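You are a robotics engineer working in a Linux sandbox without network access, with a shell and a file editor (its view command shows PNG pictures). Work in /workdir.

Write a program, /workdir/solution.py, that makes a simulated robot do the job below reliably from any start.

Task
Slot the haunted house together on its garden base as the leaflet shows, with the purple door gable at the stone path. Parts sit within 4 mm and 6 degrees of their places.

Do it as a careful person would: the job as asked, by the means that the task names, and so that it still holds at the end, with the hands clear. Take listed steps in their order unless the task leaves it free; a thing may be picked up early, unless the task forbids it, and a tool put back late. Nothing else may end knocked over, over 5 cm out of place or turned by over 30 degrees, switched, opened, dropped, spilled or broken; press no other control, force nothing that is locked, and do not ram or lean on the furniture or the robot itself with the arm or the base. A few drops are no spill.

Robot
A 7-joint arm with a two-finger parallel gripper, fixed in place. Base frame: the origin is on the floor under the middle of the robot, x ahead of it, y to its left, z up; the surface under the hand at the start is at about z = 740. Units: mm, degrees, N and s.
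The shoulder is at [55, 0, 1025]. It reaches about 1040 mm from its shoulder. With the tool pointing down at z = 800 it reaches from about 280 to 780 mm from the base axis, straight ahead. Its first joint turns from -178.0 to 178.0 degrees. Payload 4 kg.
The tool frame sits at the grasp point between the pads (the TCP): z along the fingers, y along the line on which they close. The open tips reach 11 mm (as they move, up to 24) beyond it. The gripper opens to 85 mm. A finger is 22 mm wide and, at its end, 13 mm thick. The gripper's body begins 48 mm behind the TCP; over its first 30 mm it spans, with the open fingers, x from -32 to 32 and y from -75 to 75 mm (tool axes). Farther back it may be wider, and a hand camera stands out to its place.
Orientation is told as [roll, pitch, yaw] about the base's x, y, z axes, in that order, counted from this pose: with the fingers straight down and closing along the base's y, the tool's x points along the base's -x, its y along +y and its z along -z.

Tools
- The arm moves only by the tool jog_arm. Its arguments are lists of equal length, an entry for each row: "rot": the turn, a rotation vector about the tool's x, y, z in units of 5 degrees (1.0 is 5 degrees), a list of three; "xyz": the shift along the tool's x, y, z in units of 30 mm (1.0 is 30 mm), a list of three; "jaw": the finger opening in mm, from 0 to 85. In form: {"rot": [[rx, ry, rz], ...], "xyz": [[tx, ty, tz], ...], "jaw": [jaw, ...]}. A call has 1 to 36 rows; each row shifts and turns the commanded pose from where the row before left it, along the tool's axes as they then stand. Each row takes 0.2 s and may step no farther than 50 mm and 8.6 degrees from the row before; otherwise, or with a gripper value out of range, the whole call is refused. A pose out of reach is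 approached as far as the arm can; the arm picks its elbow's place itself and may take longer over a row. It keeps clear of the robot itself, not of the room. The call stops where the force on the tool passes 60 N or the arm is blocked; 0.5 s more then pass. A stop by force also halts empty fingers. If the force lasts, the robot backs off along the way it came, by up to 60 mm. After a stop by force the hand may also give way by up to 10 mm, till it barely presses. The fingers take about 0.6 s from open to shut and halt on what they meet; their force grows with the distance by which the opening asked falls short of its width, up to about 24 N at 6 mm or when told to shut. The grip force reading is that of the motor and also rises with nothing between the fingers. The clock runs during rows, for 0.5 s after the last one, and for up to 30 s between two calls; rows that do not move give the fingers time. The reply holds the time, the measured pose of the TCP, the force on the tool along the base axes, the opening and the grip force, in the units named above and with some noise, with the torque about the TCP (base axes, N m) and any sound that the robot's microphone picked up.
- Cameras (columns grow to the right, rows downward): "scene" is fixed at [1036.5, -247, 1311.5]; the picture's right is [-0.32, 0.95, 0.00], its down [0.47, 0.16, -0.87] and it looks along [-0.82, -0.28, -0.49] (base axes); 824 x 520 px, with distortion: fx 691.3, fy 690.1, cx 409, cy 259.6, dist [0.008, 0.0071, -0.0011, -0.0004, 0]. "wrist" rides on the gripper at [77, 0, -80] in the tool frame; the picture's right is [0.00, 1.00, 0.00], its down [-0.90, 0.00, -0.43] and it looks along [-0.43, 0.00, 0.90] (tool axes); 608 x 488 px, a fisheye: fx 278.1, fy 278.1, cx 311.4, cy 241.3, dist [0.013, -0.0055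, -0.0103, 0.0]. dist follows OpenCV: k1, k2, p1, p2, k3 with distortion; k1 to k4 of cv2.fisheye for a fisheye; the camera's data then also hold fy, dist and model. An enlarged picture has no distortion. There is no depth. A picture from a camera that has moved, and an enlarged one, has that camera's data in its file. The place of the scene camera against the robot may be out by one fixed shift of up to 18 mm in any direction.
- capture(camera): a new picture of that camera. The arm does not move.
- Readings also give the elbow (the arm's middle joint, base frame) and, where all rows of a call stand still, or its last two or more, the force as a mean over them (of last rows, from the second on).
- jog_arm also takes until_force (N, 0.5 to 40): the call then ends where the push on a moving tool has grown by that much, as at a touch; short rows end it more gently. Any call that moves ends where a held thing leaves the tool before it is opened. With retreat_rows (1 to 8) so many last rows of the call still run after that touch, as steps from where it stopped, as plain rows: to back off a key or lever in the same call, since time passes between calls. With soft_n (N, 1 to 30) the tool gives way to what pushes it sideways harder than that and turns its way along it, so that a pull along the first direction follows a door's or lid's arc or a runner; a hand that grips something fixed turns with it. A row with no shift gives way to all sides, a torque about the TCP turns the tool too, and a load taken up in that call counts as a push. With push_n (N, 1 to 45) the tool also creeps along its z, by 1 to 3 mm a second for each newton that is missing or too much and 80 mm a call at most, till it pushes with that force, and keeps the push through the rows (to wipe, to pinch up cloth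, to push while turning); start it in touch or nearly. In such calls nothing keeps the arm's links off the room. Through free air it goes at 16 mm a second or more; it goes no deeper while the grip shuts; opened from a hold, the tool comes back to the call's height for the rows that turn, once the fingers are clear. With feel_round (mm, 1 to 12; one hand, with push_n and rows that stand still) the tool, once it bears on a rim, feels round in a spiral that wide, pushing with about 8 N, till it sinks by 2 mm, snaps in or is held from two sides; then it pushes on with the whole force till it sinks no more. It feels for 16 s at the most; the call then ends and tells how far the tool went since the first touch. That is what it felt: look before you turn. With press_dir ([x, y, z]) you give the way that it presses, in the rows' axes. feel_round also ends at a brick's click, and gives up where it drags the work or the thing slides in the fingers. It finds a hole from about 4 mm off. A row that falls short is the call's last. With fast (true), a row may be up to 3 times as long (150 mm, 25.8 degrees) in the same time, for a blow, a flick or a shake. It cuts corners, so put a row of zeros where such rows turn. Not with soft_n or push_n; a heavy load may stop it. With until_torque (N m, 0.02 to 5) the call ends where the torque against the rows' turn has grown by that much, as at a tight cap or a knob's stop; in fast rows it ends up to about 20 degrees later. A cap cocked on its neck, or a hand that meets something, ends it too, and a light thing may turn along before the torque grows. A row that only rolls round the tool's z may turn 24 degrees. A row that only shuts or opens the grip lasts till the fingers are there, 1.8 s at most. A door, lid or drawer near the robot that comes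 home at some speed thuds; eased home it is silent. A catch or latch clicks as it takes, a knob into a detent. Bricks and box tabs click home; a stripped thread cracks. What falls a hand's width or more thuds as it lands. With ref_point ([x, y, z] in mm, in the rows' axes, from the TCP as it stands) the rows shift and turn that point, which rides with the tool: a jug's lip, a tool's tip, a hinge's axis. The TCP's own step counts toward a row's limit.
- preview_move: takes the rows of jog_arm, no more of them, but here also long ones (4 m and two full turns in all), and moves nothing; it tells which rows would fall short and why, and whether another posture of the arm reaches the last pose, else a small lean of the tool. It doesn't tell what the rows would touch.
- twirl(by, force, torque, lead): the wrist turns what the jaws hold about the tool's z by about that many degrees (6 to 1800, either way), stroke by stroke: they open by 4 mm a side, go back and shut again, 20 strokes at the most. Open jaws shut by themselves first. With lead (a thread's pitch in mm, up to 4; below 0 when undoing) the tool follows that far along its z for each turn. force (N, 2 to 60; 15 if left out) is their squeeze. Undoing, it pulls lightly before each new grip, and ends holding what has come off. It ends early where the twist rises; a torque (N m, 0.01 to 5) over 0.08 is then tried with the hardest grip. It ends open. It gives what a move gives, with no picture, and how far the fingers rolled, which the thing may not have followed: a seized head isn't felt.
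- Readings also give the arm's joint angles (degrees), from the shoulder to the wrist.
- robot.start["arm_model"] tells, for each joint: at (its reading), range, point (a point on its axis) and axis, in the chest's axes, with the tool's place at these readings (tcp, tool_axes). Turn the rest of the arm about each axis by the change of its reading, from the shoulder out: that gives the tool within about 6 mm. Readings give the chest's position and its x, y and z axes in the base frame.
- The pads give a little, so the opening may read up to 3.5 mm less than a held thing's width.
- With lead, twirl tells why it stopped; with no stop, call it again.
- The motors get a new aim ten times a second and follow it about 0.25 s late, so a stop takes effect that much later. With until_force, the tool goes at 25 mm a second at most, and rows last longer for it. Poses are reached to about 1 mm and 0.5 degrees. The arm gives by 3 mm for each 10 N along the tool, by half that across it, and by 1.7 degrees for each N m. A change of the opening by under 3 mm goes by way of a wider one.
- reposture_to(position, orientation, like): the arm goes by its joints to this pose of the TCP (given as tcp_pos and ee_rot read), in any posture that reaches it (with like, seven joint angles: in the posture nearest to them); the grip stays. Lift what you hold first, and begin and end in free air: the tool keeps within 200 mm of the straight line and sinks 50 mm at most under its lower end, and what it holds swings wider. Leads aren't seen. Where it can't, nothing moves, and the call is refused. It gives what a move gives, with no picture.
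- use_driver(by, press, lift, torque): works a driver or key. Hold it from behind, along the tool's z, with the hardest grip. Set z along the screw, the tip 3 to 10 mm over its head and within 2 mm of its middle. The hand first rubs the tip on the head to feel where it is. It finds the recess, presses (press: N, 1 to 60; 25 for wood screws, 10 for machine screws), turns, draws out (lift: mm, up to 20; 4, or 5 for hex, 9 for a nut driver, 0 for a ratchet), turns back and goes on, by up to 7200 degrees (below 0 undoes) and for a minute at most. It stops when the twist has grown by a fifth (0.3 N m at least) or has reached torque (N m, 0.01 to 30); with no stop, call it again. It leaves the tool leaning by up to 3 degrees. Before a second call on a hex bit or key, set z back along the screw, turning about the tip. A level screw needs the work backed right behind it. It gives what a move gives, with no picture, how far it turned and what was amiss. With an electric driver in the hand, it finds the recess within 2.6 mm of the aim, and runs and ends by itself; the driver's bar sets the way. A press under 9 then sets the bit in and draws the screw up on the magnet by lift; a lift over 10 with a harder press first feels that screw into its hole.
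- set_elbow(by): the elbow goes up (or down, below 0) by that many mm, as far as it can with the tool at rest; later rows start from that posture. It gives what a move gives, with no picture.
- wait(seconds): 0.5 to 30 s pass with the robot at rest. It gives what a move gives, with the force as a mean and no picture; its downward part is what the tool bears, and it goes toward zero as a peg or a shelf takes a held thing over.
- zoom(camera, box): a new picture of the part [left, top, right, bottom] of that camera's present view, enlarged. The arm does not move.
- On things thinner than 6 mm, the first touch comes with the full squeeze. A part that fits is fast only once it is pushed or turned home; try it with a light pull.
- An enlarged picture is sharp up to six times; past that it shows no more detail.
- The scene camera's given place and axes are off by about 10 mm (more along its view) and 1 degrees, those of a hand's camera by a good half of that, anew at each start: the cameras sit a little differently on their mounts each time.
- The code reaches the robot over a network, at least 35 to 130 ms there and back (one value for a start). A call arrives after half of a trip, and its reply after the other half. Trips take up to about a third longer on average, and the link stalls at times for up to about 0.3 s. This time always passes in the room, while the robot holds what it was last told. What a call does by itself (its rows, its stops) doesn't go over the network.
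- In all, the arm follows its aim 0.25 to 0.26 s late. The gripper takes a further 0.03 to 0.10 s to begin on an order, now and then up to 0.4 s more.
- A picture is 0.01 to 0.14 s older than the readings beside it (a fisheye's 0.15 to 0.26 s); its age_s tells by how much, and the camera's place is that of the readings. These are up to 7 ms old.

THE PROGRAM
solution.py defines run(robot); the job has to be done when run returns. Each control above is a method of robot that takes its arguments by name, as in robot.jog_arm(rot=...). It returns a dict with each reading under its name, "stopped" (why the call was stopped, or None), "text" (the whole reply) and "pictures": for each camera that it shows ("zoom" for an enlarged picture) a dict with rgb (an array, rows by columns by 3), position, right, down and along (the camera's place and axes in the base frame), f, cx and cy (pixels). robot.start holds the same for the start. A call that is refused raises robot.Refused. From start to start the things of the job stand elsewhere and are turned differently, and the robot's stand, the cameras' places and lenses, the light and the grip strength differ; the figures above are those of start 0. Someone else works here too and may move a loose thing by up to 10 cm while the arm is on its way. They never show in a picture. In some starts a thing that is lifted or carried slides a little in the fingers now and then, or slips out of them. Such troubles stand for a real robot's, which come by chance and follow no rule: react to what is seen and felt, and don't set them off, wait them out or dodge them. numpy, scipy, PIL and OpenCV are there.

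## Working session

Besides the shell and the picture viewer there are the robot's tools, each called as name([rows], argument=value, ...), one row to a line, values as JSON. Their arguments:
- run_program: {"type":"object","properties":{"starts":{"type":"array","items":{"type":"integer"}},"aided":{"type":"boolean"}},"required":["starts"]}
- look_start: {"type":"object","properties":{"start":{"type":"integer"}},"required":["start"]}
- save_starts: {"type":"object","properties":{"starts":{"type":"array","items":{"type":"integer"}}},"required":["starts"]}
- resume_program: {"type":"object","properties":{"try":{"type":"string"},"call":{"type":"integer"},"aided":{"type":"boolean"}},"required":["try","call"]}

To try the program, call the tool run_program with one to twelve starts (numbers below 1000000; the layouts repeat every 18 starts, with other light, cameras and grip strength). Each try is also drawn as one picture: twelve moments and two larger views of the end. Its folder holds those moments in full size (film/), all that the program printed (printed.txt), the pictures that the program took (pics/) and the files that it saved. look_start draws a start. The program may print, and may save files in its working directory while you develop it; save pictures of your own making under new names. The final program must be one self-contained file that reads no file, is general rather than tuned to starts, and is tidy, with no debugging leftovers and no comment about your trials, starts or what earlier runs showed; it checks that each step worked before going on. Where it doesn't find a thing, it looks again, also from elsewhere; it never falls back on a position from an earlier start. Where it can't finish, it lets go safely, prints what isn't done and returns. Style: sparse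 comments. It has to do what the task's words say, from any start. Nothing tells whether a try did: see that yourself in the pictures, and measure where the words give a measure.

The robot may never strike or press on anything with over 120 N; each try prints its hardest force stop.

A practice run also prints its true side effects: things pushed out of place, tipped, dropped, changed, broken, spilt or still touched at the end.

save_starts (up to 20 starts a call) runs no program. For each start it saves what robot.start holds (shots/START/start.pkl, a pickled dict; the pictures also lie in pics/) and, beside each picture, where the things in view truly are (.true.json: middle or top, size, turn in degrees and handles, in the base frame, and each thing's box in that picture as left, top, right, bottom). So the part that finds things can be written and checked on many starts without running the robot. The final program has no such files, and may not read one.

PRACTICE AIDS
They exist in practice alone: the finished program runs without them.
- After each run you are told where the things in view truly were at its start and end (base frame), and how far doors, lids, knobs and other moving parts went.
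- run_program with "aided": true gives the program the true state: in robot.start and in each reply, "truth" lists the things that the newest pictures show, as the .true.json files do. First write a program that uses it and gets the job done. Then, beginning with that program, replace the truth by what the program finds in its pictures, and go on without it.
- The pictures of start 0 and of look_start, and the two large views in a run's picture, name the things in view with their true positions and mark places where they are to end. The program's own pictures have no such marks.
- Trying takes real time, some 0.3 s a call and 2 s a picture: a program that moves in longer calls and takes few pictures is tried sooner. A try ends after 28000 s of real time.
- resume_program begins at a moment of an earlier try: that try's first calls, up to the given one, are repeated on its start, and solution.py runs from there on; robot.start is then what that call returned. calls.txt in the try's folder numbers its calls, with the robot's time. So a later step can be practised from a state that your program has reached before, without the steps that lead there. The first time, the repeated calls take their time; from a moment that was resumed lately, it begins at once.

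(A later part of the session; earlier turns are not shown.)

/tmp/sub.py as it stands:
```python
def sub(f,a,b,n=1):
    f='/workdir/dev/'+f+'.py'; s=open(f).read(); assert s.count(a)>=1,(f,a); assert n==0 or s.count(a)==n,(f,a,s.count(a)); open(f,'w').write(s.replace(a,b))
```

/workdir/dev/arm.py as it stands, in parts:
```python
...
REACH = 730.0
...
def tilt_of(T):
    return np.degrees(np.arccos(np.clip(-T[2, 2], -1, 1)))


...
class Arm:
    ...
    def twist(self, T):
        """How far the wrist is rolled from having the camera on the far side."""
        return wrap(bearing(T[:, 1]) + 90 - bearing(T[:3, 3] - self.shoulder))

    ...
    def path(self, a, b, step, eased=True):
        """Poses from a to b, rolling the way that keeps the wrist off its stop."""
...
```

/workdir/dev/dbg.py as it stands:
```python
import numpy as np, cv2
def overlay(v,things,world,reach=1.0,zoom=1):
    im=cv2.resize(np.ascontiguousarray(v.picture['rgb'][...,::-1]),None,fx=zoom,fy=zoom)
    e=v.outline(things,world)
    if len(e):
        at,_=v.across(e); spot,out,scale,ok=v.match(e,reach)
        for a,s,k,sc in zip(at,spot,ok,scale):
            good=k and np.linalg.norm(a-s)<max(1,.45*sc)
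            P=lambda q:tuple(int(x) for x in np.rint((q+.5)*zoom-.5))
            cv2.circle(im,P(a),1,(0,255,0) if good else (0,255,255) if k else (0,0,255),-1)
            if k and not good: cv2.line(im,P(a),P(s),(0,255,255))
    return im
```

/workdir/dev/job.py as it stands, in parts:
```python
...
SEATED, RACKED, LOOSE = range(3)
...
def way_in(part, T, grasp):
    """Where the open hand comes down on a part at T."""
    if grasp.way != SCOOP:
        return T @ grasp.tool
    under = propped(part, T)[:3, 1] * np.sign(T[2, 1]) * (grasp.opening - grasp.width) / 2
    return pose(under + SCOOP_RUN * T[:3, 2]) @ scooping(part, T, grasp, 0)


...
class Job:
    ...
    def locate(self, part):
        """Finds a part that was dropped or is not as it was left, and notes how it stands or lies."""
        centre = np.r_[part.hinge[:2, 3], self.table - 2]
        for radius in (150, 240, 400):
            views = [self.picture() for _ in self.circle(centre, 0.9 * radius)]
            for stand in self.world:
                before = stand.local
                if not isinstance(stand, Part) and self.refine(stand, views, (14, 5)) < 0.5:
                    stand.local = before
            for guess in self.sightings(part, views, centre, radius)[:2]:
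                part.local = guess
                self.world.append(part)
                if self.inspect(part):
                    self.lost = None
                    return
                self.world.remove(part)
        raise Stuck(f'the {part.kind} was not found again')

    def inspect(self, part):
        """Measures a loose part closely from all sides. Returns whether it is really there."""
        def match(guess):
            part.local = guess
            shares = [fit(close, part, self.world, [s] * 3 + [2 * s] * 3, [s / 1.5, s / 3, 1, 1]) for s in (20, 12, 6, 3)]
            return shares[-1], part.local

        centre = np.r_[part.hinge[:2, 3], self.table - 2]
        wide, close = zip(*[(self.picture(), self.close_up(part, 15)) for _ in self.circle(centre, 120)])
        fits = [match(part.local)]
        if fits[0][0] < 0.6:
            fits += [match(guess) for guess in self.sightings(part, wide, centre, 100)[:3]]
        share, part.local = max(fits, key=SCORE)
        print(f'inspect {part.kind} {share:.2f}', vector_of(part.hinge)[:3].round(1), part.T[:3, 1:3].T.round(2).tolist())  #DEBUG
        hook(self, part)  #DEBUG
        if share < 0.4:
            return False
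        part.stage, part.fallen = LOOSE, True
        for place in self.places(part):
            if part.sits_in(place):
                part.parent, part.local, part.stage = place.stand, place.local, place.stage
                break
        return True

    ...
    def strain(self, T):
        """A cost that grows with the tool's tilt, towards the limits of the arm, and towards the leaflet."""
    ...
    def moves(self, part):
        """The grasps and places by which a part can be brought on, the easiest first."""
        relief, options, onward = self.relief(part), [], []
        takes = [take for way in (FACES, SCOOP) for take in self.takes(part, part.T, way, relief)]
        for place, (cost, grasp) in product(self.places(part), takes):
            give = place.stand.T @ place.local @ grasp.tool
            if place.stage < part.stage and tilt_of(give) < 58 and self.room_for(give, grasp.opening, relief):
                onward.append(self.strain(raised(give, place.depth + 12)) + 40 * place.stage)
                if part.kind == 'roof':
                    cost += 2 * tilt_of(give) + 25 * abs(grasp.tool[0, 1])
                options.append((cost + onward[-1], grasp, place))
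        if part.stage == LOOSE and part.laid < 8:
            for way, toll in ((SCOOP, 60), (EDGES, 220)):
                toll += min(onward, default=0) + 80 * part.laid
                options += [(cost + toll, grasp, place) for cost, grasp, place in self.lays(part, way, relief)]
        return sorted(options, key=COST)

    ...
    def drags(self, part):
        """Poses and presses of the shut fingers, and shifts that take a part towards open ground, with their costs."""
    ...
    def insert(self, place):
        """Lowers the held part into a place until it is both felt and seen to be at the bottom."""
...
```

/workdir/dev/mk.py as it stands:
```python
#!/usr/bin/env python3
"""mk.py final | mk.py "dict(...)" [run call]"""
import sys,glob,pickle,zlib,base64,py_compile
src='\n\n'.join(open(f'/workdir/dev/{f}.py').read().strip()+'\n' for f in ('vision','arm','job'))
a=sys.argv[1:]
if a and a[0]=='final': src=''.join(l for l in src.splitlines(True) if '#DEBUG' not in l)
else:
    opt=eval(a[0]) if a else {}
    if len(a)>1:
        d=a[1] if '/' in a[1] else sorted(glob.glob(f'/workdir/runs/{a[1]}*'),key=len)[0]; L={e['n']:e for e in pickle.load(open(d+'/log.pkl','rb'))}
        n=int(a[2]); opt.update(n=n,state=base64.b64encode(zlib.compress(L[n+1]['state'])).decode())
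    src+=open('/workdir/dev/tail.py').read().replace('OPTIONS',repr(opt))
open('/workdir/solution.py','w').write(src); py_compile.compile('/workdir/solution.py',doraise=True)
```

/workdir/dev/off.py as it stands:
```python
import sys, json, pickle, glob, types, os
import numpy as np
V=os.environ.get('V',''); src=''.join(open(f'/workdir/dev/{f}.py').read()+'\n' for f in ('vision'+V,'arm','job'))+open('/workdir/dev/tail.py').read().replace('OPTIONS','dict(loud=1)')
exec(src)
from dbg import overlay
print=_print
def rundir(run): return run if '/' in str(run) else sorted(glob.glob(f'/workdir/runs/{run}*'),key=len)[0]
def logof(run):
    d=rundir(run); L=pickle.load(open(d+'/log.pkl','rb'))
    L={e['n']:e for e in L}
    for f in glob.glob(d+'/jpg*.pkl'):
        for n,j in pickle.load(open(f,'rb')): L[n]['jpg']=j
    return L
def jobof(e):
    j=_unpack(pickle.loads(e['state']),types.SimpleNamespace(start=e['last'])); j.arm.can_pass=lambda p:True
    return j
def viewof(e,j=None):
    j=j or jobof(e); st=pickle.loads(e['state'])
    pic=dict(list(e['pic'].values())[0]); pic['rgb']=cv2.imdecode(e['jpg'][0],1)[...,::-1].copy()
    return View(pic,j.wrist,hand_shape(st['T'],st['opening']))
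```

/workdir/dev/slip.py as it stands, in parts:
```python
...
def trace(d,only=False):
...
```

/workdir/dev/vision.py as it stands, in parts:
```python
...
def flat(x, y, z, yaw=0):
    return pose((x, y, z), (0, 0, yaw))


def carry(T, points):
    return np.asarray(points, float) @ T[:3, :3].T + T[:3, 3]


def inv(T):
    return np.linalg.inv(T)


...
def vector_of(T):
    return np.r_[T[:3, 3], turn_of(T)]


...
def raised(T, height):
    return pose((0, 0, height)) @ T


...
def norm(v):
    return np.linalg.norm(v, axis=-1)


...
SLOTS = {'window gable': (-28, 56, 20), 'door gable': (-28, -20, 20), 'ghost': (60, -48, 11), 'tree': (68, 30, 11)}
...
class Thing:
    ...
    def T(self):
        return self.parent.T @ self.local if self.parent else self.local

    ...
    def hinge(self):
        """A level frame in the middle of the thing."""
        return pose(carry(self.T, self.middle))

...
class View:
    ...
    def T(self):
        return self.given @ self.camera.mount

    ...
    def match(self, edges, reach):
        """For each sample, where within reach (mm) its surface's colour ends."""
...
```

```bash
cd /workdir; cp dev/job.py dev/job_v12.py; python3 - <<'E'
exec(open('/tmp/sub.py').read())
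sub('job',"""        centre = np.r_[part.hinge[:2, 3], self.table - 2]
        for radius in (150, 240, 400):""","""        centre, last = np.r_[part.hinge[:2, 3], self.table - 2], part.T
        for radius in (150, 240, 400):""")
sub('job',"if self.inspect(part):","if self.inspect(part, last):")
sub('job',"def inspect(self, part):","def inspect(self, part, last):")
sub('job',"""        part.stage, part.fallen = LOOSE, True
""","""        # Front and back look alike, so the smaller turn from the last known pose is taken.
        if np.trace((inv(last) @ part.T)[:2, :2]) < 0:
            part.local = part.local @ flat(0, 0, 0, 180)
        part.stage, part.fallen = LOOSE, True
""")
sub('job',"""                onward.append(self.strain(raised(give, place.depth + 12)) + 40 * place.stage)
""","""                backwards = part.kind in SLOTS and place.stage == SEATED and place.local[0, 0] < 0
                onward.append(self.strain(raised(give, place.depth + 12)) + 40 * place.stage + 120 * backwards)
""")
E
awk 'length>130 && !/#DEBUG/{print FILENAME":"FNR": "$0}' dev/job.py dev/vision.py dev/arm.py
cat > dev/t36.py <<'E'
import sys,re; sys.path.insert(0,'/workdir/dev')
from off import *
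for d in sorted(glob.glob('/workdir/runs/03[12]*')):
    L={e['n']:e for e in pickle.load(open(d+'/log.pkl','rb'))}
    txt=open(d+'/dbg.txt').read().split('\n')
    for line in txt:
        m=re.match(r'\[(\d+) \d+s\] plan ([a-z ]+) cost (\d+) stage 2>[01]',line)
        if not m or m[2] not in SLOTS: continue
        j=jobof(L[int(m[1])]); p=[q for q in j.parts if q.kind==m[2]][0]; p.laid=8; out=[]
        for flip in (0,180):
            p.local=p.local@flat(0,0,0,flip); ms=j.moves(p)
            if not ms: continue
            c,g,pl=ms[0]; take=way_in(p,p.T,g); give=pl.stand.T@pl.local@g.tool
            out.append(f'c{c:.0f} st{pl.stage} back{int(pl.local[0,0]<0)} way{g.way} tilt {tilt_of(take):.0f}/{tilt_of(give):.0f} twist {j.arm.twist(take):.0f}/{j.arm.twist(give):.0f}'.ljust(58))
        print(d[-12:],m[2][:5],*out,flush=True)
E
OMP_NUM_THREADS=1 timeout 550 python3 dev/t36.py
```

```text
dev/job.py:471:                 yield (fitting[0][0] + 1000 * bumps + 10 * crowd - 150 * open_for + abs(length - 35) - 50 * downhill @ shift / length
031_start230 ghost c7 st0 back0 way0 tilt 0/0 twist -12/-22                   c43 st1 back1 way0 tilt 0/0 twist -12/32                  
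031_start230 tree c90 st1 back1 way2 tilt 50/0 twist 4/82                    c48 st0 back0 way2 tilt 50/0 twist 4/-15                  
031_start231 windo c100 st1 back0 way2 tilt 50/0 twist 52/88                  c99 st1 back1 way2 tilt 50/0 twist 52/88                  
031_start231 windo c49 st1 back1 way0 tilt 0/0 twist 82/88                    c50 st1 back1 way0 tilt 0/0 twist -98/88                  
031_start231 tree c51 st0 back0 way2 tilt 50/0 twist 1/-90                   c51 st0 back0 way2 tilt 50/0 twist 1/90                   
031_start232 tree c70 st0 back0 way2 tilt 50/0 twist 62/90                   c69 st0 back0 way2 tilt 50/0 twist 62/-90                 
031_start234 ghost c53 st0 back0 way2 tilt 50/0 twist 43/59                   c55 st0 back0 way2 tilt 50/0 twist 43/-121                
031_start234 tree c57 st0 back0 way2 tilt 50/0 twist -137/-115               c55 st0 back0 way2 tilt 50/0 twist -137/65                
031_start236 ghost c11 st0 back0 way0 tilt 0/0 twist -9/-109                  c5 st0 back0 way0 tilt 0/0 twist -9/71                    
031_start236 tree c52 st0 back0 way2 tilt 50/0 twist 131/67                  c55 st0 back0 way2 tilt 50/0 twist 131/-113               
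031_start238 tree c109 st0 back0 way2 tilt 50/0 twist -70/-90                c110 st0 back0 way2 tilt 50/0 twist -70/90                
031_start241 windo c18 st0 back0 way0 tilt 19/0 twist 89/58                   c18 st0 back0 way0 tilt 19/0 twist -91/58                 
031_start241 windo c19 st0 back0 way0 tilt 16/4 twist 89/58                   c23 st0 back0 way0 tilt 18/8 twist -91/58                 
031_start241 ghost c63 st0 back0 way2 tilt 50/0 twist 135/-123                c51 st0 back0 way2 tilt 50/0 twist 135/57                 
031_start241 ghost c73 st0 back0 way2 tilt 50/0 twist 133/-123                c60 st0 back0 way2 tilt 50/0 twist 133/57                 
031_start241 tree c7 st0 back0 way0 tilt 0/0 twist -75/52                    c9 st0 back0 way0 tilt 0/0 twist 105/52                   
031_start243 tree c48 st0 back0 way2 tilt 50/0 twist 10/84                   c77 st0 back0 way2 tilt 50/0 twist 10/-96                 
032_start244 windo c48 st0 back0 way2 tilt 50/0 twist -15/-17                 c93 st1 back1 way2 tilt 50/0 twist -15/-83                
032_start244 door  c34 st0 back0 way0 tilt 51/0 twist 24/-11                  c74 st0 back0 way0 tilt 51/0 twist -156/-11               
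032_start245 windo c94 st1 back1 way2 tilt 50/0 twist 0/90                    c95 st1 back0 way2 tilt 50/0 twist 0/90                   
032_start245 windo c94 st1 back1 way2 tilt 50/0 twist -1/90                   c95 st1 back0 way2 tilt 50/0 twist -1/90                  
032_start245 door  c62 st0 back0 way2 tilt 50/0 twist 57/75                   c62 st0 back0 way2 tilt 50/0 twist 57/-105                
032_start246 windo c64 st0 back0 way2 tilt 50/0 twist -8/-112                 c63 st0 back0 way2 tilt 50/0 twist -8/68                  
032_start246 door  c52 st0 back0 way0 tilt 54/0 twist 67/-115                 c51 st0 back0 way0 tilt 54/0 twist 67/65                  
032_start247 windo c14 st0 back0 way0 tilt 4/4 twist 67/-112                  c13 st0 back0 way0 tilt 4/4 twist 67/68                   
032_start248 windo c30 st0 back0 way0 tilt 40/0 twist 82/-11                  c31 st0 back0 way0 tilt 40/0 twist -98/-11                
032_start248 door  c60 st1 back1 way0 tilt 16/16 twist 11/42                  c8 st0 back0 way0 tilt 4/4 twist 11/-17                   
032_start249 windo c50 st1 back1 way0 tilt 0/0 twist 87/88                    c50 st1 back1 way0 tilt 0/0 twist -93/88                  
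032_start249 door  c65 st0 back0 way2 tilt 50/0 twist 51/-98                  c65 st0 back0 way2 tilt 50/0 twist 51/82                  
032_start250 windo c120 st1 back1 way2 tilt 50/0 twist 115/-89                c119 st1 back0 way2 tilt 50/0 twist 115/-89               
032_start250 door  c77 st0 back0 way2 tilt 50/0 twist -73/-97                 c77 st0 back0 way2 tilt 50/0 twist -73/83                 
032_start251 windo c41 st0 back0 way0 tilt 28/28 twist -83/71                 c41 st0 back0 way0 tilt 28/28 twist -82/-109              
032_start251 windo c64 st1 back0 way0 tilt 12/12 twist 72/-83                 c41 st0 back0 way0 tilt 28/28 twist 72/71                 
032_start251 door  c90 st0 back0 way2 tilt 50/0 twist -118/68                 c72 st0 back0 way2 tilt 50/0 twist -118/-112              
032_start251 ghost c51 st0 back0 way2 tilt 50/0 twist -46/-106                c51 st0 back0 way2 tilt 50/0 twist -46/74                 
```

```bash
cd /workdir; python3 - <<'E'
exec(open('/tmp/sub.py').read())
sub('job',"""                yield (fitting[0][0] + 1000 * bumps + 10 * crowd - 150 * open_for + abs(length - 35) - 50 * downhill @ shift / length
                       + max(stretch - REACH + 30, 340 - stretch, 0) + 0.1 * norm(middle + shift - self.base.T[:3, 3])
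                       + 8 * brink + self.chance.uniform(0, 25 * part.misses)), *fitting[0][1:], shift
""","""                cost, T, press = fitting[0]
                cost += 1000 * bumps + 10 * crowd + 8 * brink - 150 * open_for - 50 * downhill @ shift / length
                cost += max(stretch - REACH + 30, 340 - stretch, 0) + 0.1 * norm(middle + shift - self.base.T[:3, 3])
                yield cost + abs(length - 35) + self.chance.uniform(0, 25 * part.misses), T, press, shift
""")
E
python3 dev/mk.py "dict(drops=['window gable','door gable','ghost','tree'])" && echo ok
```

```text
ok
```

run_program(starts=[252,253,254,255,256,258,259,261], aided=true)

```text
start 252: the program ran to its end; ended at 1101 s after 495 calls; force stops 0; side effects: none; picture: runs/035_start252/film.png
truly, at the start (base frame, mm): garden base middle [325.0, -487.0, 748.0], turned 175.0 degrees; door gable middle [584.0, -518.0, 811.0], turned -150.0 degrees; window gable middle [102.0, -631.0, 811.0], turned 170.0 degrees; bare tree middle [115.0, -558.0, 796.0], turned 170.0 degrees; ghost middle [509.0, -389.0, 778.0], turned -150.0 degrees; house side middle [547.0, -454.0, 779.0], turned -150.0 degrees; house side middle [128.0, -484.0, 779.0], turned 170.0 degrees; house roof middle [334.0, -332.0, 789.0], turned 178.0 degrees; slotted block middle [115.0, -558.0, 748.0], turned 170.0 degrees; slotted block middle [547.0, -454.0, 748.0], turned -150.0 degrees
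truly, at the end (base frame, mm): garden base middle [323.0, -498.0, 748.0], turned 177.0 degrees; door gable middle [353.0, -480.0, 811.0], turned 177.0 degrees; window gable middle [349.0, -556.0, 811.0], turned 177.0 degrees; bare tree middle [254.0, -525.0, 796.0], turned 177.0 degrees; ghost middle [266.0, -447.0, 778.0], turned 177.0 degrees; house side middle [393.0, -521.0, 791.0], turned 87.0 degrees; house side middle [309.0, -515.0, 791.0], turned 87.0 degrees; house roof middle [351.0, -518.0, 860.0], turned 177.0 degrees; slotted block middle [115.0, -555.0, 748.0], turned 170.0 degrees; slotted block middle [547.0, -454.0, 748.0], turned -150.0 degrees
[26 59s] DROP window gable 1 0.8 [ 349. -551.  904.]
[28 62s] Setback: the window gable slipped
[128 285s] DROP door gable 1 0.64 [ 353. -471.  904.]
[130 287s] Setback: the door gable slipped
[276 536s] DROP ghost 1 0.74 [ 269. -436.  935.]
[278 538s] Setback: the ghost slipped
[441 996s] DROP tree 0 0.43 [ 117. -559.  916.]
[443 998s] Setback: the tree slipped
[495 1101s] The house is together.
real 1807 cpu 417

start 253: the program ran to its end; ended at 1200 s after 555 calls; force stops 0; side effects: none; picture: runs/035_start253/film.png
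truly, at the start (base frame, mm): garden base middle [378.0, -553.0, 748.0], turned 79.0 degrees; door gable middle [588.0, -523.0, 811.0], turned -179.0 degrees; window gable middle [164.0, -615.0, 811.0], turned 164.0 degrees; bare tree middle [185.0, -542.0, 796.0], turned 164.0 degrees; ghost middle [584.0, -373.0, 778.0], turned -179.0 degrees; house side middle [586.0, -448.0, 779.0], turned -179.0 degrees; house side middle [205.0, -470.0, 779.0], turned 164.0 degrees; house roof middle [289.0, -323.0, 789.0], turned -9.0 degrees; slotted block middle [586.0, -448.0, 748.0], turned -179.0 degrees; tea light middle [785.0, -350.0, 759.0], turned 0.0 degrees
truly, at the end (base frame, mm): garden base middle [380.0, -554.0, 748.0], turned 81.0 degrees; door gable middle [395.0, -585.0, 811.0], turned 81.0 degrees; window gable middle [321.0, -572.0, 811.0], turned 81.0 degrees; bare tree middle [362.0, -482.0, 796.0], turned 81.0 degrees; ghost middle [437.0, -503.0, 778.0], turned 81.0 degrees; house side middle [365.0, -537.0, 791.0], turned 171.0 degrees; house side middle [351.0, -620.0, 791.0], turned 171.0 degrees; house roof middle [358.0, -578.0, 860.0], turned -99.0 degrees; slotted block middle [185.0, -542.0, 748.0], turned 164.0 degrees; slotted block middle [586.0, -446.0, 748.0], turned -178.0 degrees
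[23 52s] DROP window gable 0 0.87 [ 159. -611.  903.]
[25 55s] Setback: the window gable slipped
[85 163s] DROP door gable 0 0.11 [ 584. -518.  825.]
[87 165s] Setback: the door gable slipped
[272 485s] Setback: the ghost slid in the fingers
[300 541s] DROP ghost 1 0.7 [ 448. -488.  934.]
[302 544s] Setback: the ghost slipped
[404 807s] DROP tree 1 0.5 [ 283. -508.  934.]
[406 809s] Setback: the tree slipped
[555 1200s] The house is together.
real 1875 cpu 400

start 254: the program ran to its end; ended at 1300 s after 580 calls; force stops 0; side effects: none; picture: runs/035_start254/film.png
truly, at the start (base frame, mm): garden base middle [276.0, -571.0, 748.0], turned 5.0 degrees; door gable middle [480.0, -515.0, 811.0], turned 166.0 degrees; window gable middle [64.0, -661.0, 811.0], turned -176.0 degrees; bare tree middle [59.0, -587.0, 796.0], turned -176.0 degrees; ghost middle [515.0, -369.0, 778.0], turned 166.0 degrees; house side middle [498.0, -442.0, 779.0], turned 166.0 degrees; house side middle [53.0, -512.0, 779.0], turned -176.0 degrees; house roof middle [220.0, -356.0, 789.0], turned 117.0 degrees; slotted block middle [498.0, -442.0, 748.0], turned 166.0 degrees; tea light middle [685.0, -350.0, 759.0], turned 0.0 degrees
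truly, at the end (base frame, mm): garden base middle [279.0, -571.0, 748.0], turned 5.0 degrees; door gable middle [253.0, -594.0, 811.0], turned 5.0 degrees; window gable middle [246.0, -518.0, 811.0], turned 5.0 degrees; bare tree middle [343.0, -535.0, 796.0], turned 5.0 degrees; ghost middle [342.0, -613.0, 778.0], turned 5.0 degrees; house side middle [208.0, -560.0, 791.0], turned 95.0 degrees; house side middle [291.0, -552.0, 791.0], turned -85.0 degrees; house roof middle [249.0, -557.0, 860.0], turned -175.0 degrees; slotted block middle [59.0, -586.0, 748.0], turned -176.0 degrees; slotted block middle [503.0, -442.0, 748.0], turned 167.0 degrees; leaflet middle [250.0, -833.0, 873.0], turned -179.0 degrees
[27 63s] DROP window gable 1 0.24 [ 123. -615.  905.]
[29 65s] Setback: the window gable slipped
[101 243s] Setback: the arm was stopped in row 8: the held thing left the tool; the commanded pose is now the measured one
[204 476s] DROP door gable 0 0.2 [ 479. -515.  855.]
[206 478s] Setback: the door gable slipped
[349 730s] DROP ghost 1 0.22 [ 459. -442.  935.]
[351 732s] Setback: the ghost slipped
[449 983s] Setback: the tree slid in the fingers
[486 1060s] DROP tree 1 0.7 [ 287. -546.  937.]
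[488 1062s] Setback: the tree slipped
[580 1300s] The house is together.
real 1995 cpu 470

start 255: the program ran to its end; ended at 662 s after 345 calls; force stops 0; side effects: none; picture: runs/035_start255/film.png
truly, at the start (base frame, mm): garden base middle [368.0, -567.0, 748.0], turned -178.0 degrees; door gable middle [568.0, -529.0, 811.0], turned -179.0 degrees; window gable middle [156.0, -523.0, 811.0], turned 179.0 degrees; bare tree middle [157.0, -448.0, 796.0], turned 179.0 degrees; ghost middle [565.0, -379.0, 778.0], turned -179.0 degrees; house side middle [566.0, -454.0, 779.0], turned -179.0 degrees; house side middle [158.0, -373.0, 779.0], turned 179.0 degrees; house roof middle [404.0, -391.0, 789.0], turned -26.0 degrees; slotted block middle [157.0, -448.0, 748.0], turned 179.0 degrees; short leg middle [-154.0, -581.0, 775.0], turned 0.0 degrees; short leg middle [-154.0, -627.0, 775.0], turned 0.0 degrees; long leg middle [-146.0, -673.0, 777.0], turned 0.0 degrees; leg block middle [-150.0, -650.0, 751.0], turned 180.0 degrees; long leg middle [-146.0, -719.0, 777.0], turned 0.0 degrees
truly, at the end (base frame, mm): garden base middle [367.0, -565.0, 748.0], turned -177.0 degrees; door gable middle [394.0, -544.0, 811.0], turned -177.0 degrees; window gable middle [398.0, -620.0, 811.0], turned -177.0 degrees; bare tree middle [300.0, -599.0, 796.0], turned -178.0 degrees; ghost middle [305.0, -520.0, 778.0], turned 3.0 degrees; house side middle [354.0, -584.0, 791.0], turned 93.0 degrees; house side middle [438.0, -580.0, 791.0], turned 93.0 degrees; house roof middle [396.0, -583.0, 860.0], turned 3.0 degrees; slotted block middle [157.0, -449.0, 748.0], turned 179.0 degrees; slotted block middle [571.0, -461.0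, 748.0], turned -179.0 degrees; leaflet middle [338.0, -833.0, 873.0], turned 167.0 degrees
[30 62s] DROP window gable 2 0.89 [ 398. -622.  780.]
[59 107s] DROP door gable 0 0.36 [ 565. -514.  883.]
[61 109s] Setback: the door gable slipped
[217 351s] DROP ghost 0 0.45 [ 566. -384.  913.]
[219 353s] Setback: the ghost slipped
[319 610s] DROP tree 2 0.22 [ 301. -598.  836.]
[321 612s] Setback: the tree slipped
[345 662s] The house is together.
real 1103 cpu 239

start 256: the program ran to its end; ended at 974 s after 439 calls; force stops 0; side effects: none; picture: runs/035_start256/film.png
truly, at the start (base frame, mm): garden base middle [219.0, -609.0, 748.0], turned -172.0 degrees; door gable middle [441.0, -598.0, 811.0], turned -172.0 degrees; window gable middle [14.0, -714.0, 811.0], turned 177.0 degrees; bare tree middle [18.0, -639.0, 796.0], turned 177.0 degrees; ghost middle [421.0, -449.0, 778.0], turned -172.0 degrees; house side middle [431.0, -523.0, 779.0], turned -172.0 degrees; house side middle [22.0, -565.0, 779.0], turned 177.0 degrees; house roof middle [237.0, -435.0, 789.0], turned 18.0 degrees; slotted block middle [18.0, -639.0, 748.0], turned 177.0 degrees; slotted block middle [431.0, -523.0, 748.0], turned -172.0 degrees
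truly, at the end (base frame, mm): garden base middle [219.0, -610.0, 748.0], turned -172.0 degrees; door gable middle [244.0, -587.0, 811.0], turned -172.0 degrees; window gable middle [255.0, -662.0, 811.0], turned -172.0 degrees; bare tree middle [156.0, -649.0, 796.0], turned -172.0 degrees; ghost middle [153.0, -571.0, 778.0], turned -172.0 degrees; house side middle [208.0, -630.0, 791.0], turned 99.0 degrees; house side middle [292.0, -618.0, 791.0], turned -81.0 degrees; house roof middle [250.0, -626.0, 860.0], turned -172.0 degrees; slotted block middle [17.0, -636.0, 748.0], turned 177.0 degrees; slotted block middle [430.0, -522.0, 748.0], turned -172.0 degrees
[38 84s] DROP window gable 1 0.21 [ 136. -652.  903.]
[40 87s] Setback: the window gable slipped
[105 258s] Setback: the grip missed the window gable
[167 390s] DROP door gable 0 0.3 [ 437. -587.  882.]
[169 393s] Setback: the door gable slipped
[311 657s] DROP ghost 1 0.68 [ 156. -570.  933.]
[313 659s] Setback: the ghost slipped
[413 920s] DROP tree 2 0.1 [ 154. -649.  870.]
[415 922s] Setback: the tree slipped
[439 974s] The house is together.
real 1539 cpu 333

start 258: the program ran to its end; ended at 1410 s after 625 calls; force stops 0; side effects: none; picture: runs/035_start258/film.png
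truly, at the start (base frame, mm): garden base middle [601.0, -369.0, 748.0], turned -132.0 degrees; door gable middle [750.0, -230.0, 811.0], turned -132.0 degrees; window gable middle [498.0, -551.0, 811.0], turned -133.0 degrees; bare tree middle [443.0, -501.0, 796.0], turned -133.0 degrees; ghost middle [639.0, -130.0, 778.0], turned -132.0 degrees; house side middle [694.0, -180.0, 779.0], turned -132.0 degrees; house side middle [388.0, -450.0, 779.0], turned -133.0 degrees; house roof middle [486.0, -218.0, 789.0], turned 120.0 degrees; slotted block middle [694.0, -180.0, 748.0], turned -132.0 degrees; slotted block middle [443.0, -501.0, 748.0], turned -133.0 degrees
truly, at the end (base frame, mm): garden base middle [578.0, -408.0, 748.0], turned -133.0 degrees; door gable middle [582.0, -373.0, 811.0], turned -133.0 degrees; window gable middle [638.0, -425.0, 811.0], turned -133.0 degrees; bare tree middle [553.0, -478.0, 796.0], turned -133.0 degrees; ghost middle [543.0, -439.0, 758.0], turned -123.0 degrees; house side middle [582.0, -430.0, 791.0], turned 137.0 degrees; house side middle [639.0, -369.0, 791.0], turned -43.0 degrees; house roof middle [610.0, -399.0, 860.0], turned -133.0 degrees; slotted block middle [437.0, -497.0, 748.0], turned -133.0 degrees; slotted block middle [694.0, -180.0, 748.0], turned -132.0 degrees
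[26 57s] DROP window gable 1 0.5 [ 605. -379.  903.]
[28 59s] Setback: the window gable slipped
[200 441s] DROP door gable 0 0.22 [ 736. -222.  856.]
[202 443s] Setback: the door gable slipped
[345 691s] DROP ghost 1 0.89 [ 530. -387.  935.]
[347 693s] Setback: the ghost slipped
[378 773s] Setback: the arm was stopped in row 5: the held thing left the tool; the commanded pose is now the measured one
[457 995s] Setback: the grip missed the ghost
[478 1041s] DROP gave up ghost
[478 1041s] Setback: there is no room for the hand at the ghost
[493 1072s] DROP tree 1 0.32 [ 511. -471.  935.]
[495 1075s] Setback: the tree slipped
[570 1274s] Setback: the tree slipped
[625 1410s] The house is together.
real 2149 cpu 514

start 259: the program ran to its end; ended at 882 s after 447 calls; force stops 0; side effects: none; picture: runs/035_start259/film.png
truly, at the start (base frame, mm): garden base middle [315.0, -518.0, 748.0], turned -5.0 degrees; door gable middle [541.0, -521.0, 811.0], turned 178.0 degrees; window gable middle [124.0, -526.0, 811.0], turned -174.0 degrees; bare tree middle [116.0, -451.0, 796.0], turned -174.0 degrees; ghost middle [546.0, -371.0, 778.0], turned 178.0 degrees; house side middle [543.0, -446.0, 779.0], turned 178.0 degrees; house side middle [107.0, -377.0, 779.0], turned -174.0 degrees; house roof middle [343.0, -332.0, 789.0], turned -154.0 degrees; slotted block middle [116.0, -451.0, 748.0], turned -174.0 degrees; short leg middle [-204.0, -581.0, 775.0], turned 0.0 degrees; short leg middle [-204.0, -627.0, 775.0], turned 0.0 degrees; long leg middle [-196.0, -673.0, 777.0], turned 0.0 degrees
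truly, at the end (base frame, mm): garden base middle [314.0, -518.0, 748.0], turned -5.0 degrees; door gable middle [284.0, -536.0, 811.0], turned -6.0 degrees; window gable middle [291.0, -460.0, 811.0], turned -6.0 degrees; bare tree middle [385.0, -495.0, 796.0], turned -5.0 degrees; ghost middle [369.0, -572.0, 778.0], turned -5.0 degrees; house side middle [246.0, -494.0, 791.0], turned 85.0 degrees; house side middle [330.0, -502.0, 791.0], turned 85.0 degrees; house roof middle [288.0, -498.0, 860.0], turned 175.0 degrees; slotted block middle [116.0, -452.0, 748.0], turned -174.0 degrees; slotted block middle [544.0, -449.0, 748.0], turned 178.0 degrees; leaflet middle [334.0, -748.0, 873.0], turned 175.0 degrees
[27 66s] DROP window gable 1 0.86 [ 285. -459.  903.]
[29 68s] Setback: the window gable slipped
[132 290s] DROP door gable 0 0.55 [ 499. -474.  903.]
[134 292s] Setback: the door gable slipped
[271 532s] DROP ghost 1 0.24 [ 490. -435.  935.]
[273 534s] Setback: the ghost slipped
[304 599s] Setback: the arm was stopped in row 7: the held thing left the tool; the commanded pose is now the measured one
[395 774s] DROP tree 1 0.21 [ 185. -463.  934.]
[397 776s] Setback: the tree slipped
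[447 882s] The house is together.
real 1397 cpu 252

start 261: the program ran to its end; ended at 1122 s after 555 calls; force stops 0; side effects: none; picture: runs/035_start261/film.png
truly, at the start (base frame, mm): garden base middle [574.0, -363.0, 748.0], turned -133.0 degrees; door gable middle [718.0, -223.0, 811.0], turned -154.0 degrees; window gable middle [466.0, -530.0, 811.0], turned -136.0 degrees; bare tree middle [414.0, -476.0, 796.0], turned -136.0 degrees; ghost middle [651.0, -89.0, 778.0], turned -154.0 degrees; house side middle [685.0, -156.0, 779.0], turned -154.0 degrees; house side middle [362.0, -422.0, 779.0], turned -136.0 degrees; house roof middle [441.0, -245.0, 789.0], turned -67.0 degrees; slotted block middle [414.0, -476.0, 748.0], turned -136.0 degrees; short leg middle [267.0, -767.0, 775.0], turned 45.0 degrees; short leg middle [299.0, -800.0, 775.0], turned 45.0 degrees
truly, at the end (base frame, mm): garden base middle [574.0, -363.0, 748.0], turned -133.0 degrees; door gable middle [579.0, -329.0, 811.0], turned -132.0 degrees; window gable middle [635.0, -380.0, 811.0], turned -132.0 degrees; bare tree middle [550.0, -434.0, 796.0], turned -133.0 degrees; ghost middle [499.0, -375.0, 778.0], turned -133.0 degrees; house side middle [578.0, -386.0, 791.0], turned 137.0 degrees; house side middle [635.0, -324.0, 791.0], turned -43.0 degrees; house roof middle [607.0, -355.0, 860.0], turned 47.0 degrees; slotted block middle [410.0, -474.0, 748.0], turned -137.0 degrees; slotted block middle [691.0, -162.0, 748.0], turned -154.0 degrees
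[28 55s] DROP window gable 1 0.15 [ 533. -459.  904.]
[30 58s] Setback: the window gable slipped
[158 318s] DROP door gable 0 0.49 [ 684. -213.  902.]
[160 320s] Setback: the door gable slipped
[347 656s] DROP ghost 0 0.26 [659. -97. 873.]
[349 658s] Setback: the ghost slipped
[413 777s] DROP tree 1 0.52 [ 553. -432.  932.]
[415 780s] Setback: the tree slipped
[555 1122s] The house is together.
real 1796 cpu 357
```

```bash
cd /workdir; grep -E "relocate base|slide|drag|plan|DROP|Setback|inspect|at grip|laid|find|touch|pinch" runs/035_start258/dbg.txt | awk '!/relocate base/ || /relocate base [0-9.]+ \[ *-?([3-9]|[0-9][0-9])\./' | cut -c1-190 | head -90; python3 - <<'E'
import pickle
L=pickle.load(open('/workdir/runs/035_start258/log.pkl','rb')); last=None
for e in L:
    for t in e['truth'] or []:
        if t['name']=='garden base' and (last is None or max(abs(a-b) for a,b in zip(t['centre'],last))>2): last=t['centre']; print(e['n'],last,t['yaw'])
E
```

```text
[15 21s] find rack 0.56 0.82 [ 442.5 -500.   755.7   -0.    -0.  -132.7]
[15 21s] find rack 0.45 0.83 [ 694.1 -179.8  755.7   -0.    -0.  -132.1]
[15 21s] find roof 0.63 0.80 [ 485.9 -217.5  739.7    0.     0.   -60. ]
[15 21s] plan window gable cost 76 stage 1>0 on base way 0 4 at [ 0. 94.] tilt 4 4 stretch 720 723 twist 99 81
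[20 47s]   at grip False [-0.37 -0.31 -0.66  0.21  0.1  -0.19] [0.7, 0.1, -0.3]
[26 57s] DROP window gable 1 0.5 [ 605. -379.  903.]
[28 59s] Setback: the window gable slipped
[50 99s] inspect window gable 0.83 [ 614.8 -474.7  757.8] [[0.01, -0.01, -1.0], [0.79, -0.62, 0.01]]
[51 99s] plan window gable cost 156 stage 2>2 on base way 1 70.7 at [-54.  35.] tilt 1 0 stretch 708 659 twist 88 -67
[56 136s]   at grip False [-0.18  0.05  0.07  0.29  0.03  0.17] [0.3, 0.4, 1.5]
[63 148s]   laid 12.541581464545175 [-0.41  0.17  3.2 ] 71.3
[86 192s] inspect window gable 0.88 [ 552.2 -374.7  757.7] [[0.0, 0.0, 1.0], [-0.96, 0.29, 0.0]]
[87 192s] plan window gable cost 211 stage 2>1 on rack way 2 4 at [  0. 138.] tilt 50 0 stretch 347 726 twist -67 -81
[87 192s] slide rack [-5.3  6.7  0. ] [-0. 37. 25.  0.  0. 90.]
[97 227s] plan window gable cost 220 stage 2>2 on base way 1 70.7 at [54. 35.] tilt 0 0 stretch 624 632 twist -75 -75
[104 258s]   at grip False [-0.28  0.32  0.67  0.2   0.1  -0.18] [0.3, 0.4, -0.1]
[111 266s]   laid 12.000009125149745 [-0.77  0.31  1.11] 71.3
[134 308s] inspect window gable 0.90 [ 552.1 -388.9  757.5] [[-0.0, -0.0, -1.0], [-0.95, 0.31, 0.0]]
[135 308s] plan window gable cost 124 stage 2>1 on rack way 2 4 at [  0. 138.] tilt 50 0 stretch 355 716 twist 113 -82
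[141 342s]   at grip False [-0.08 -0.04  1.59  0.1   0.14 -0.03] [0.3, 0.0, -0.2]
[143 344s]   pinch 10.9 28.3 [0.3, -1.1, 2.7]
[164 380s] plan window gable cost 102 stage 1>0 on base way 0 4 at [ 2. 94.] tilt 20 20 stretch 726 725 twist 99 81
[169 394s]   at grip False [-0.5  -0.14  0.26  0.26  0.1  -0.15] [0.1, -0.2, 0.2]
[190 428s] plan door gable cost 27 stage 1>0 on base way 0 4 at [ 2. 94.] tilt 20 20 stretch 701 650 twist 67 80
[195 436s]   at grip False [-0.34 -0.39 -0.53  0.1  -0.1  -0.  ] [0.5, -0.4, -0.5]
[200 441s] DROP door gable 0 0.22 [ 736. -222.  856.]
[202 443s] Setback: the door gable slipped
[224 486s] inspect door gable 0.92 [ 749.3 -229.7  810.9] [[-0.74, 0.67, -0.0], [-0.0, 0.0, 1.0]]
[225 486s] plan door gable cost 27 stage 1>0 on base way 0 4 at [ 2. 94.] tilt 20 20 stretch 701 650 twist 67 80
[231 501s]   at grip False [ 0.41 -0.75  0.28  0.02  0.   -0.05] [-0.4, -0.2, 0.0]
[251 532s] plan side cost 11 stage 1>0 on base way 0 4 at [ 0. 66.] tilt 0 0 stretch 553 689 twist -79 -6
[251 532s] plan side cost 10 stage 1>0 on base way 0 4 at [ 0. 66.] tilt 0 0 stretch 665 689 twist 64 -6
[257 544s]   at grip False [-0.29 -0.68 -1.12 -0.    0.2   0.21] [0.0, -0.2, -0.4]
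[278 576s] plan side cost 31 stage 1>0 on base way 0 4 at [ 0. 66.] tilt 0 0 stretch 553 703 twist -79 -13
[284 590s]   at grip False [-0.5  -0.73  0.08  0.1   0.1  -0.2 ] [-0.1, -0.4, 0.1]
[306 623s] plan roof cost 26 stage 1>0 on base way 0 20 at [ 0. 94.] tilt 0 0 stretch 493 713 twist -33 80
[312 634s]   at grip False [ 0.69  0.52  0.48  0.1  -0.   -0.02] [-0.1, 0.0, 0.1]
[331 661s] plan ghost cost 11 stage 1>0 on base way 0 4 at [ 0. 43.] tilt 0 0 stretch 598 618 twist -119 -93
[339 680s]   at grip False [-0.36 -0.27  0.18  0.2   0.2   0.16] [0.0, 0.1, 0.4]
[345 691s] DROP ghost 1 0.89 [ 530. -387.  935.]
[347 693s] Setback: the ghost slipped
[369 733s] inspect ghost 0.81 [ 558.5 -410.3  758.3] [[-0.0, 0.0, -1.0], [0.75, -0.66, -0.0]]
[370 733s] plan ghost cost 240 stage 2>2 on rack way 1 66.9 at [-2. 22.] tilt 28 28 stretch 658 660 twist 88 -150
[375 770s]   at grip False [-0.3  -0.15  1.06  0.28 -0.21  0.15] [-0.4, 0.2, 0.5]
[378 773s] Setback: the arm was stopped in row 5: the held thing left the tool; the commanded pose is now the measured one
[400 817s] inspect ghost 0.85 [ 571.8 -405.1  758.3] [[0.0, 0.0, -1.0], [0.85, -0.53, -0.0]]
[400 817s] drag ghost 12 -195 press 6 [-21. -21.   0.] [ -0. -12.   6.   6. -23.  30.]
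[403 835s]   touch [ 0.5 -0.2 -1.6]
[404 843s]   dragged [-17.7 -22.2  -5.6] [2.7, 3.3, 9.4]
[427 885s] inspect ghost 0.87 [ 557.7 -421.1  758. ] [[-0.0, -0.0, 1.0], [0.84, -0.54, -0.0]]
[427 885s] drag ghost 12 -190 press 6 [-21. -21.   0.] [ -1. -12.   6.   6. -23.  30.]
[430 903s]   touch [-4.3 -1.1 -3.3]
[431 910s]   dragged [-21.6 -23.1  -5.5] [3.4, 2.7, 9.4]
[454 954s] inspect ghost 0.68 [ 542.  -439.   757.8] [[0.0, -0.0, -1.0], [0.84, -0.54, 0.0]]
[455 954s] plan ghost cost 192 stage 2>2 on rack way 1 66.9 at [ 0. 22.] tilt 0 0 stretch 653 558 twist -80 30
[457 995s]   at grip True [  4.98   2.18 -57.88  -0.19   0.23   0.44] [-0.7, -1.1, 1.3]
[457 995s] Setback: the grip missed the ghost
[478 1041s] inspect ghost 0.89 [ 542.5 -438.6  757.8] [[-0.0, -0.0, -1.0], [0.84, -0.54, -0.0]]
[478 1041s] DROP gave up ghost
[478 1041s] Setback: there is no room for the hand at the ghost
[478 1041s] plan tree cost 8 stage 1>0 on base way 0 4 at [ 0. 62.] tilt 0 0 stretch 627 694 twist -80 -89
[487 1061s]   at grip False [-0.03  0.36 -0.32  0.2   0.1   0.32] [0.3, -0.3, 0.3]
[493 1072s] DROP tree 1 0.32 [ 511. -471.  935.]
[495 1075s] Setback: the tree slipped
[517 1111s] inspect tree 0.86 [ 503.4 -536.4  758. ] [[0.0, 0.0, -1.0], [0.37, -0.93, -0.0]]
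[518 1111s] plan tree cost 135 stage 2>2 on rack way 1 13.5 at [-0. 25.] tilt 0 0 stretch 684 557 twist -18 111
[521 1146s]   at grip False [0.17 0.28 0.45 0.14 0.11 0.29] [-0.5, -0.1, 0.7]
[528 1157s]   laid 12.419894877055526 [-0.65  0.01  0.88] 13.7
[551 1200s] inspect tree 0.85 [ 405.7 -424.3  758. ] [[0.0, -0.0, -1.0], [0.52, 0.85, -0.0]]
[553 1200s] plan tree cost 87 stage 2>1 on rack way 2 4 at [  0. 108.] tilt 50 0 stretch 531 637 twist 13 -80
[559 1248s]   at grip False [ 0.69  0.26  1.73  0.2  -0.01  0.25] [0.2, -0.1, 0.0]
[561 1250s]   pinch 9.1 29.0 [0.7, 0.3, 2.6]
[570 1274s] Setback: the tree slipped
[592 1313s] inspect tree 0.84 [ 394.4 -458.4  758.2] [[-0.01, -0.0, 1.0], [-0.73, 0.68, -0.01]]
[593 1313s] plan tree cost 190 stage 2>0 on base way 2 4 at [  0. 108.] tilt 50 0 stretch 287 702 twist -78 -89
[598 1361s]   at grip False [ 0.74 -1.5   3.01  0.3  -0.31  0.19] [-1.0, -0.2, -0.4]
[600 1363s]   pinch 8.8 28.8 [-0.8, 1.7, 2.4]
1 [601.0, -369.0, 748.0] -132.0
57 [609.0, -376.0, 748.0] -132.0
378 [609.0, -373.0, 748.0] -133.0
404 [596.0, -388.0, 748.0] -133.0
431 [578.0, -408.0, 748.0] -133.0
```

View /workdir/runs/035_start258/film.png

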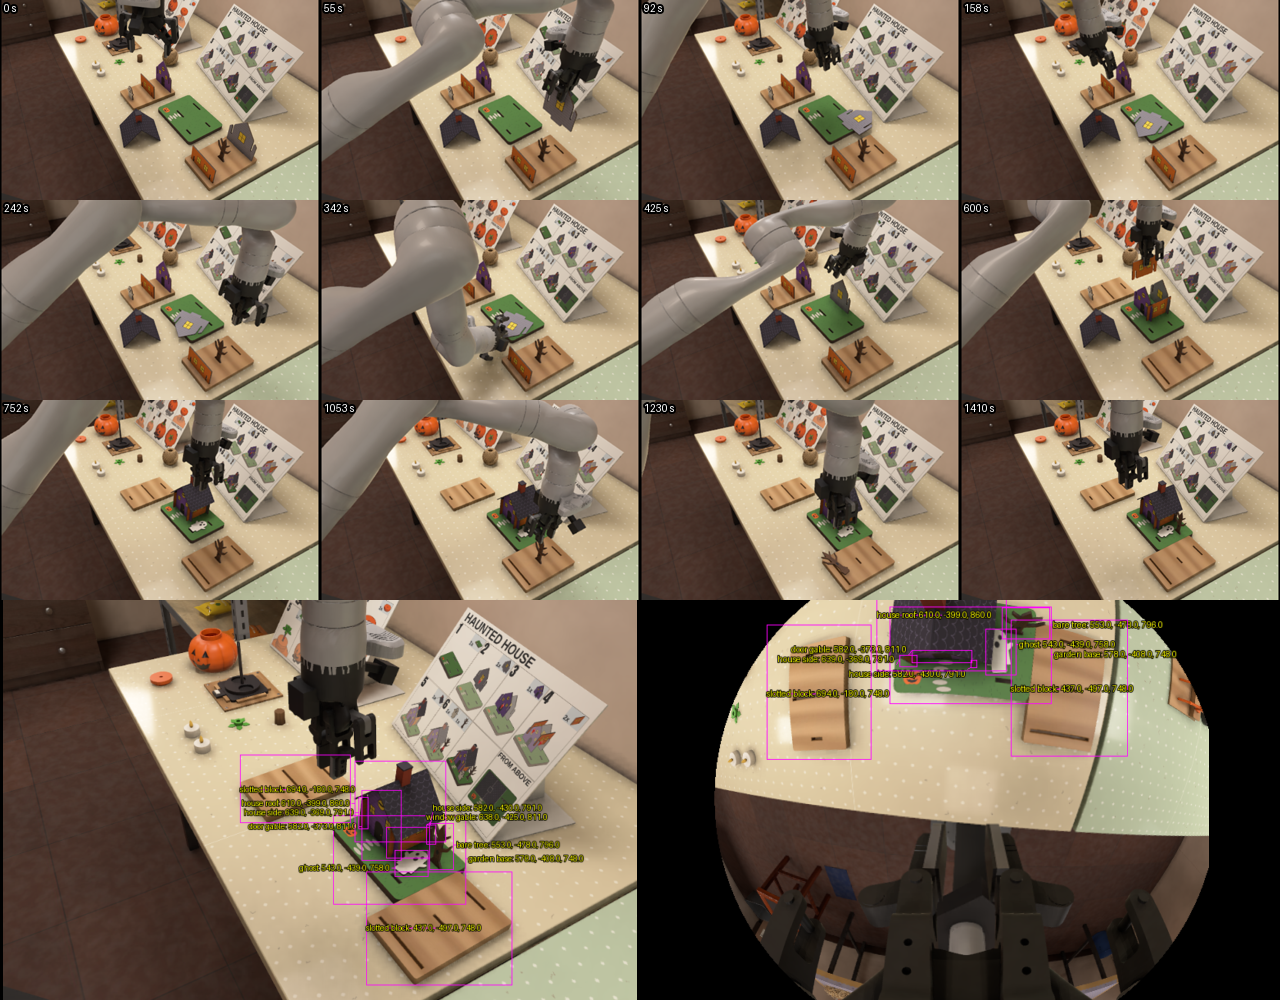

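```bash
cd /workdir; cat > dev/t37.py <<'E'
import sys,re; sys.path.insert(0,'/workdir/dev')
from off import *
L=logof('035_start258')
for n in (403,430):
    j=jobof(L[n]); p=[q for q in j.parts if q.kind=='ghost'][0]; T=jobof(L[n+1]).arm.T
    tips=np.array([(x,y,25) for x in (-11,11) for y in (-9,0,9)],float)
    print(n,'tips in ghost frame\n',carry(inv(p.T)@T,tips).round(1),'base',vector_of(j.base.T).round(1),'ghost on base',carry(inv(j.base.T)@p.T,[(0,-11,0),(0,0,0),(0,0,55)]).round())
for n in (428,455,456,479):
    j=jobof(L[n]); print(n,vector_of(j.base.T).round(1))
j=jobof(L[479]); p=[q for q in j.parts if q.kind=='ghost'][0]; print(len(list(j.drags(p))))
E
OMP_NUM_THREADS=1 python3 dev/t37.py; grep -h -A2 "drag " runs/03[0125]*/dbg.txt runs/02[6-9]*/dbg.txt | grep -A2 "press 6" | cut -c1-130 | head -90
```

```text
403 tips in ghost frame
 [[43.   3.6 12.4]
 [47.2  3.5 20.4]
 [51.4  3.5 28.3]
 [25.3 -5.5 21.7]
 [29.4 -5.5 29.6]
 [33.6 -5.6 37.6]] base [ 608.5 -373.4  755.7   -0.    -0.  -132.7] ghost on base [[ 52. -27.  14.]
 [ 52. -27.   3.]
 [ 42.  27.   3.]]
430 tips in ghost frame
 [[46.2  3.5  9.6]
 [50.3  3.5 17.6]
 [54.4  3.5 25.6]
 [28.3 -5.4 18.8]
 [32.4 -5.4 26.8]
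 [36.5 -5.4 34.8]] base [ 594.  -389.4  755.7   -0.    -0.  -132.9] ghost on base [[ 52. -27.  13.]
 [ 52. -27.   2.]
 [ 42.  27.   2.]]
428 [ 594.  -389.4  755.7   -0.    -0.  -132.9]
455 [ 594.  -389.4  755.7   -0.    -0.  -132.9]
456 [ 594.  -389.4  755.7   -0.    -0.  -132.9]
479 [ 577.5 -407.3  755.7   -0.    -0.  -132.7]
0
[512 1146s] drag tree 59 -150 press 6 [-10. -39.   0.] [  1.   1.   4.  -3. -12. -30.]
[515 1163s]   touch [ 0.9 -0.3 -1.8]
[517 1174s]   dragged [-12.2 -45.1  -1.6] [0.0, 1.3, 4.9]
--
[297 629s] drag side 91 -34 press 6 [-10. -17.   0.] [  -1.   -0.    7.  -25.  -14. -118.]
[300 652s]   touch [ 0.5  0.  -1.7]
[301 658s]   dragged [-12.5 -23.1  -0.6] [1.1, 2.3, 4.6]
--
[428 846s] drag tree 7 207 press 6 [ -0. -30.   0.] [ -1.   0.   4. -19.   0. 179.]
[431 864s]   touch [ 0.9 -0.2 -0.8]
[432 872s]   dragged [  1.6 -36.6  -1.4] [-0.6, 2.1, 6.7]
--
[455 917s] drag tree 33 -135 press 6 [ -0. -90.   0.] [ -1.   0.   4. -19.   0. 179.]
[458 938s]   touch [-0.1  0.1 -1. ]
[461 958s]   dragged [  0.1 -95.1  -1.5] [-0.6, 3.2, 5.7]
--
[400 817s] drag ghost 12 -195 press 6 [-21. -21.   0.] [ -0. -12.   6.   6. -23.  30.]
[403 835s]   touch [ 0.5 -0.2 -1.6]
[404 843s]   dragged [-17.7 -22.2  -5.6] [2.7, 3.3, 9.4]
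--
[427 885s] drag ghost 12 -190 press 6 [-21. -21.   0.] [ -1. -12.   6.   6. -23.  30.]
[430 903s]   touch [-4.3 -1.1 -3.3]
[431 910s]   dragged [-21.6 -23.1  -5.5] [3.4, 2.7, 9.4]
```

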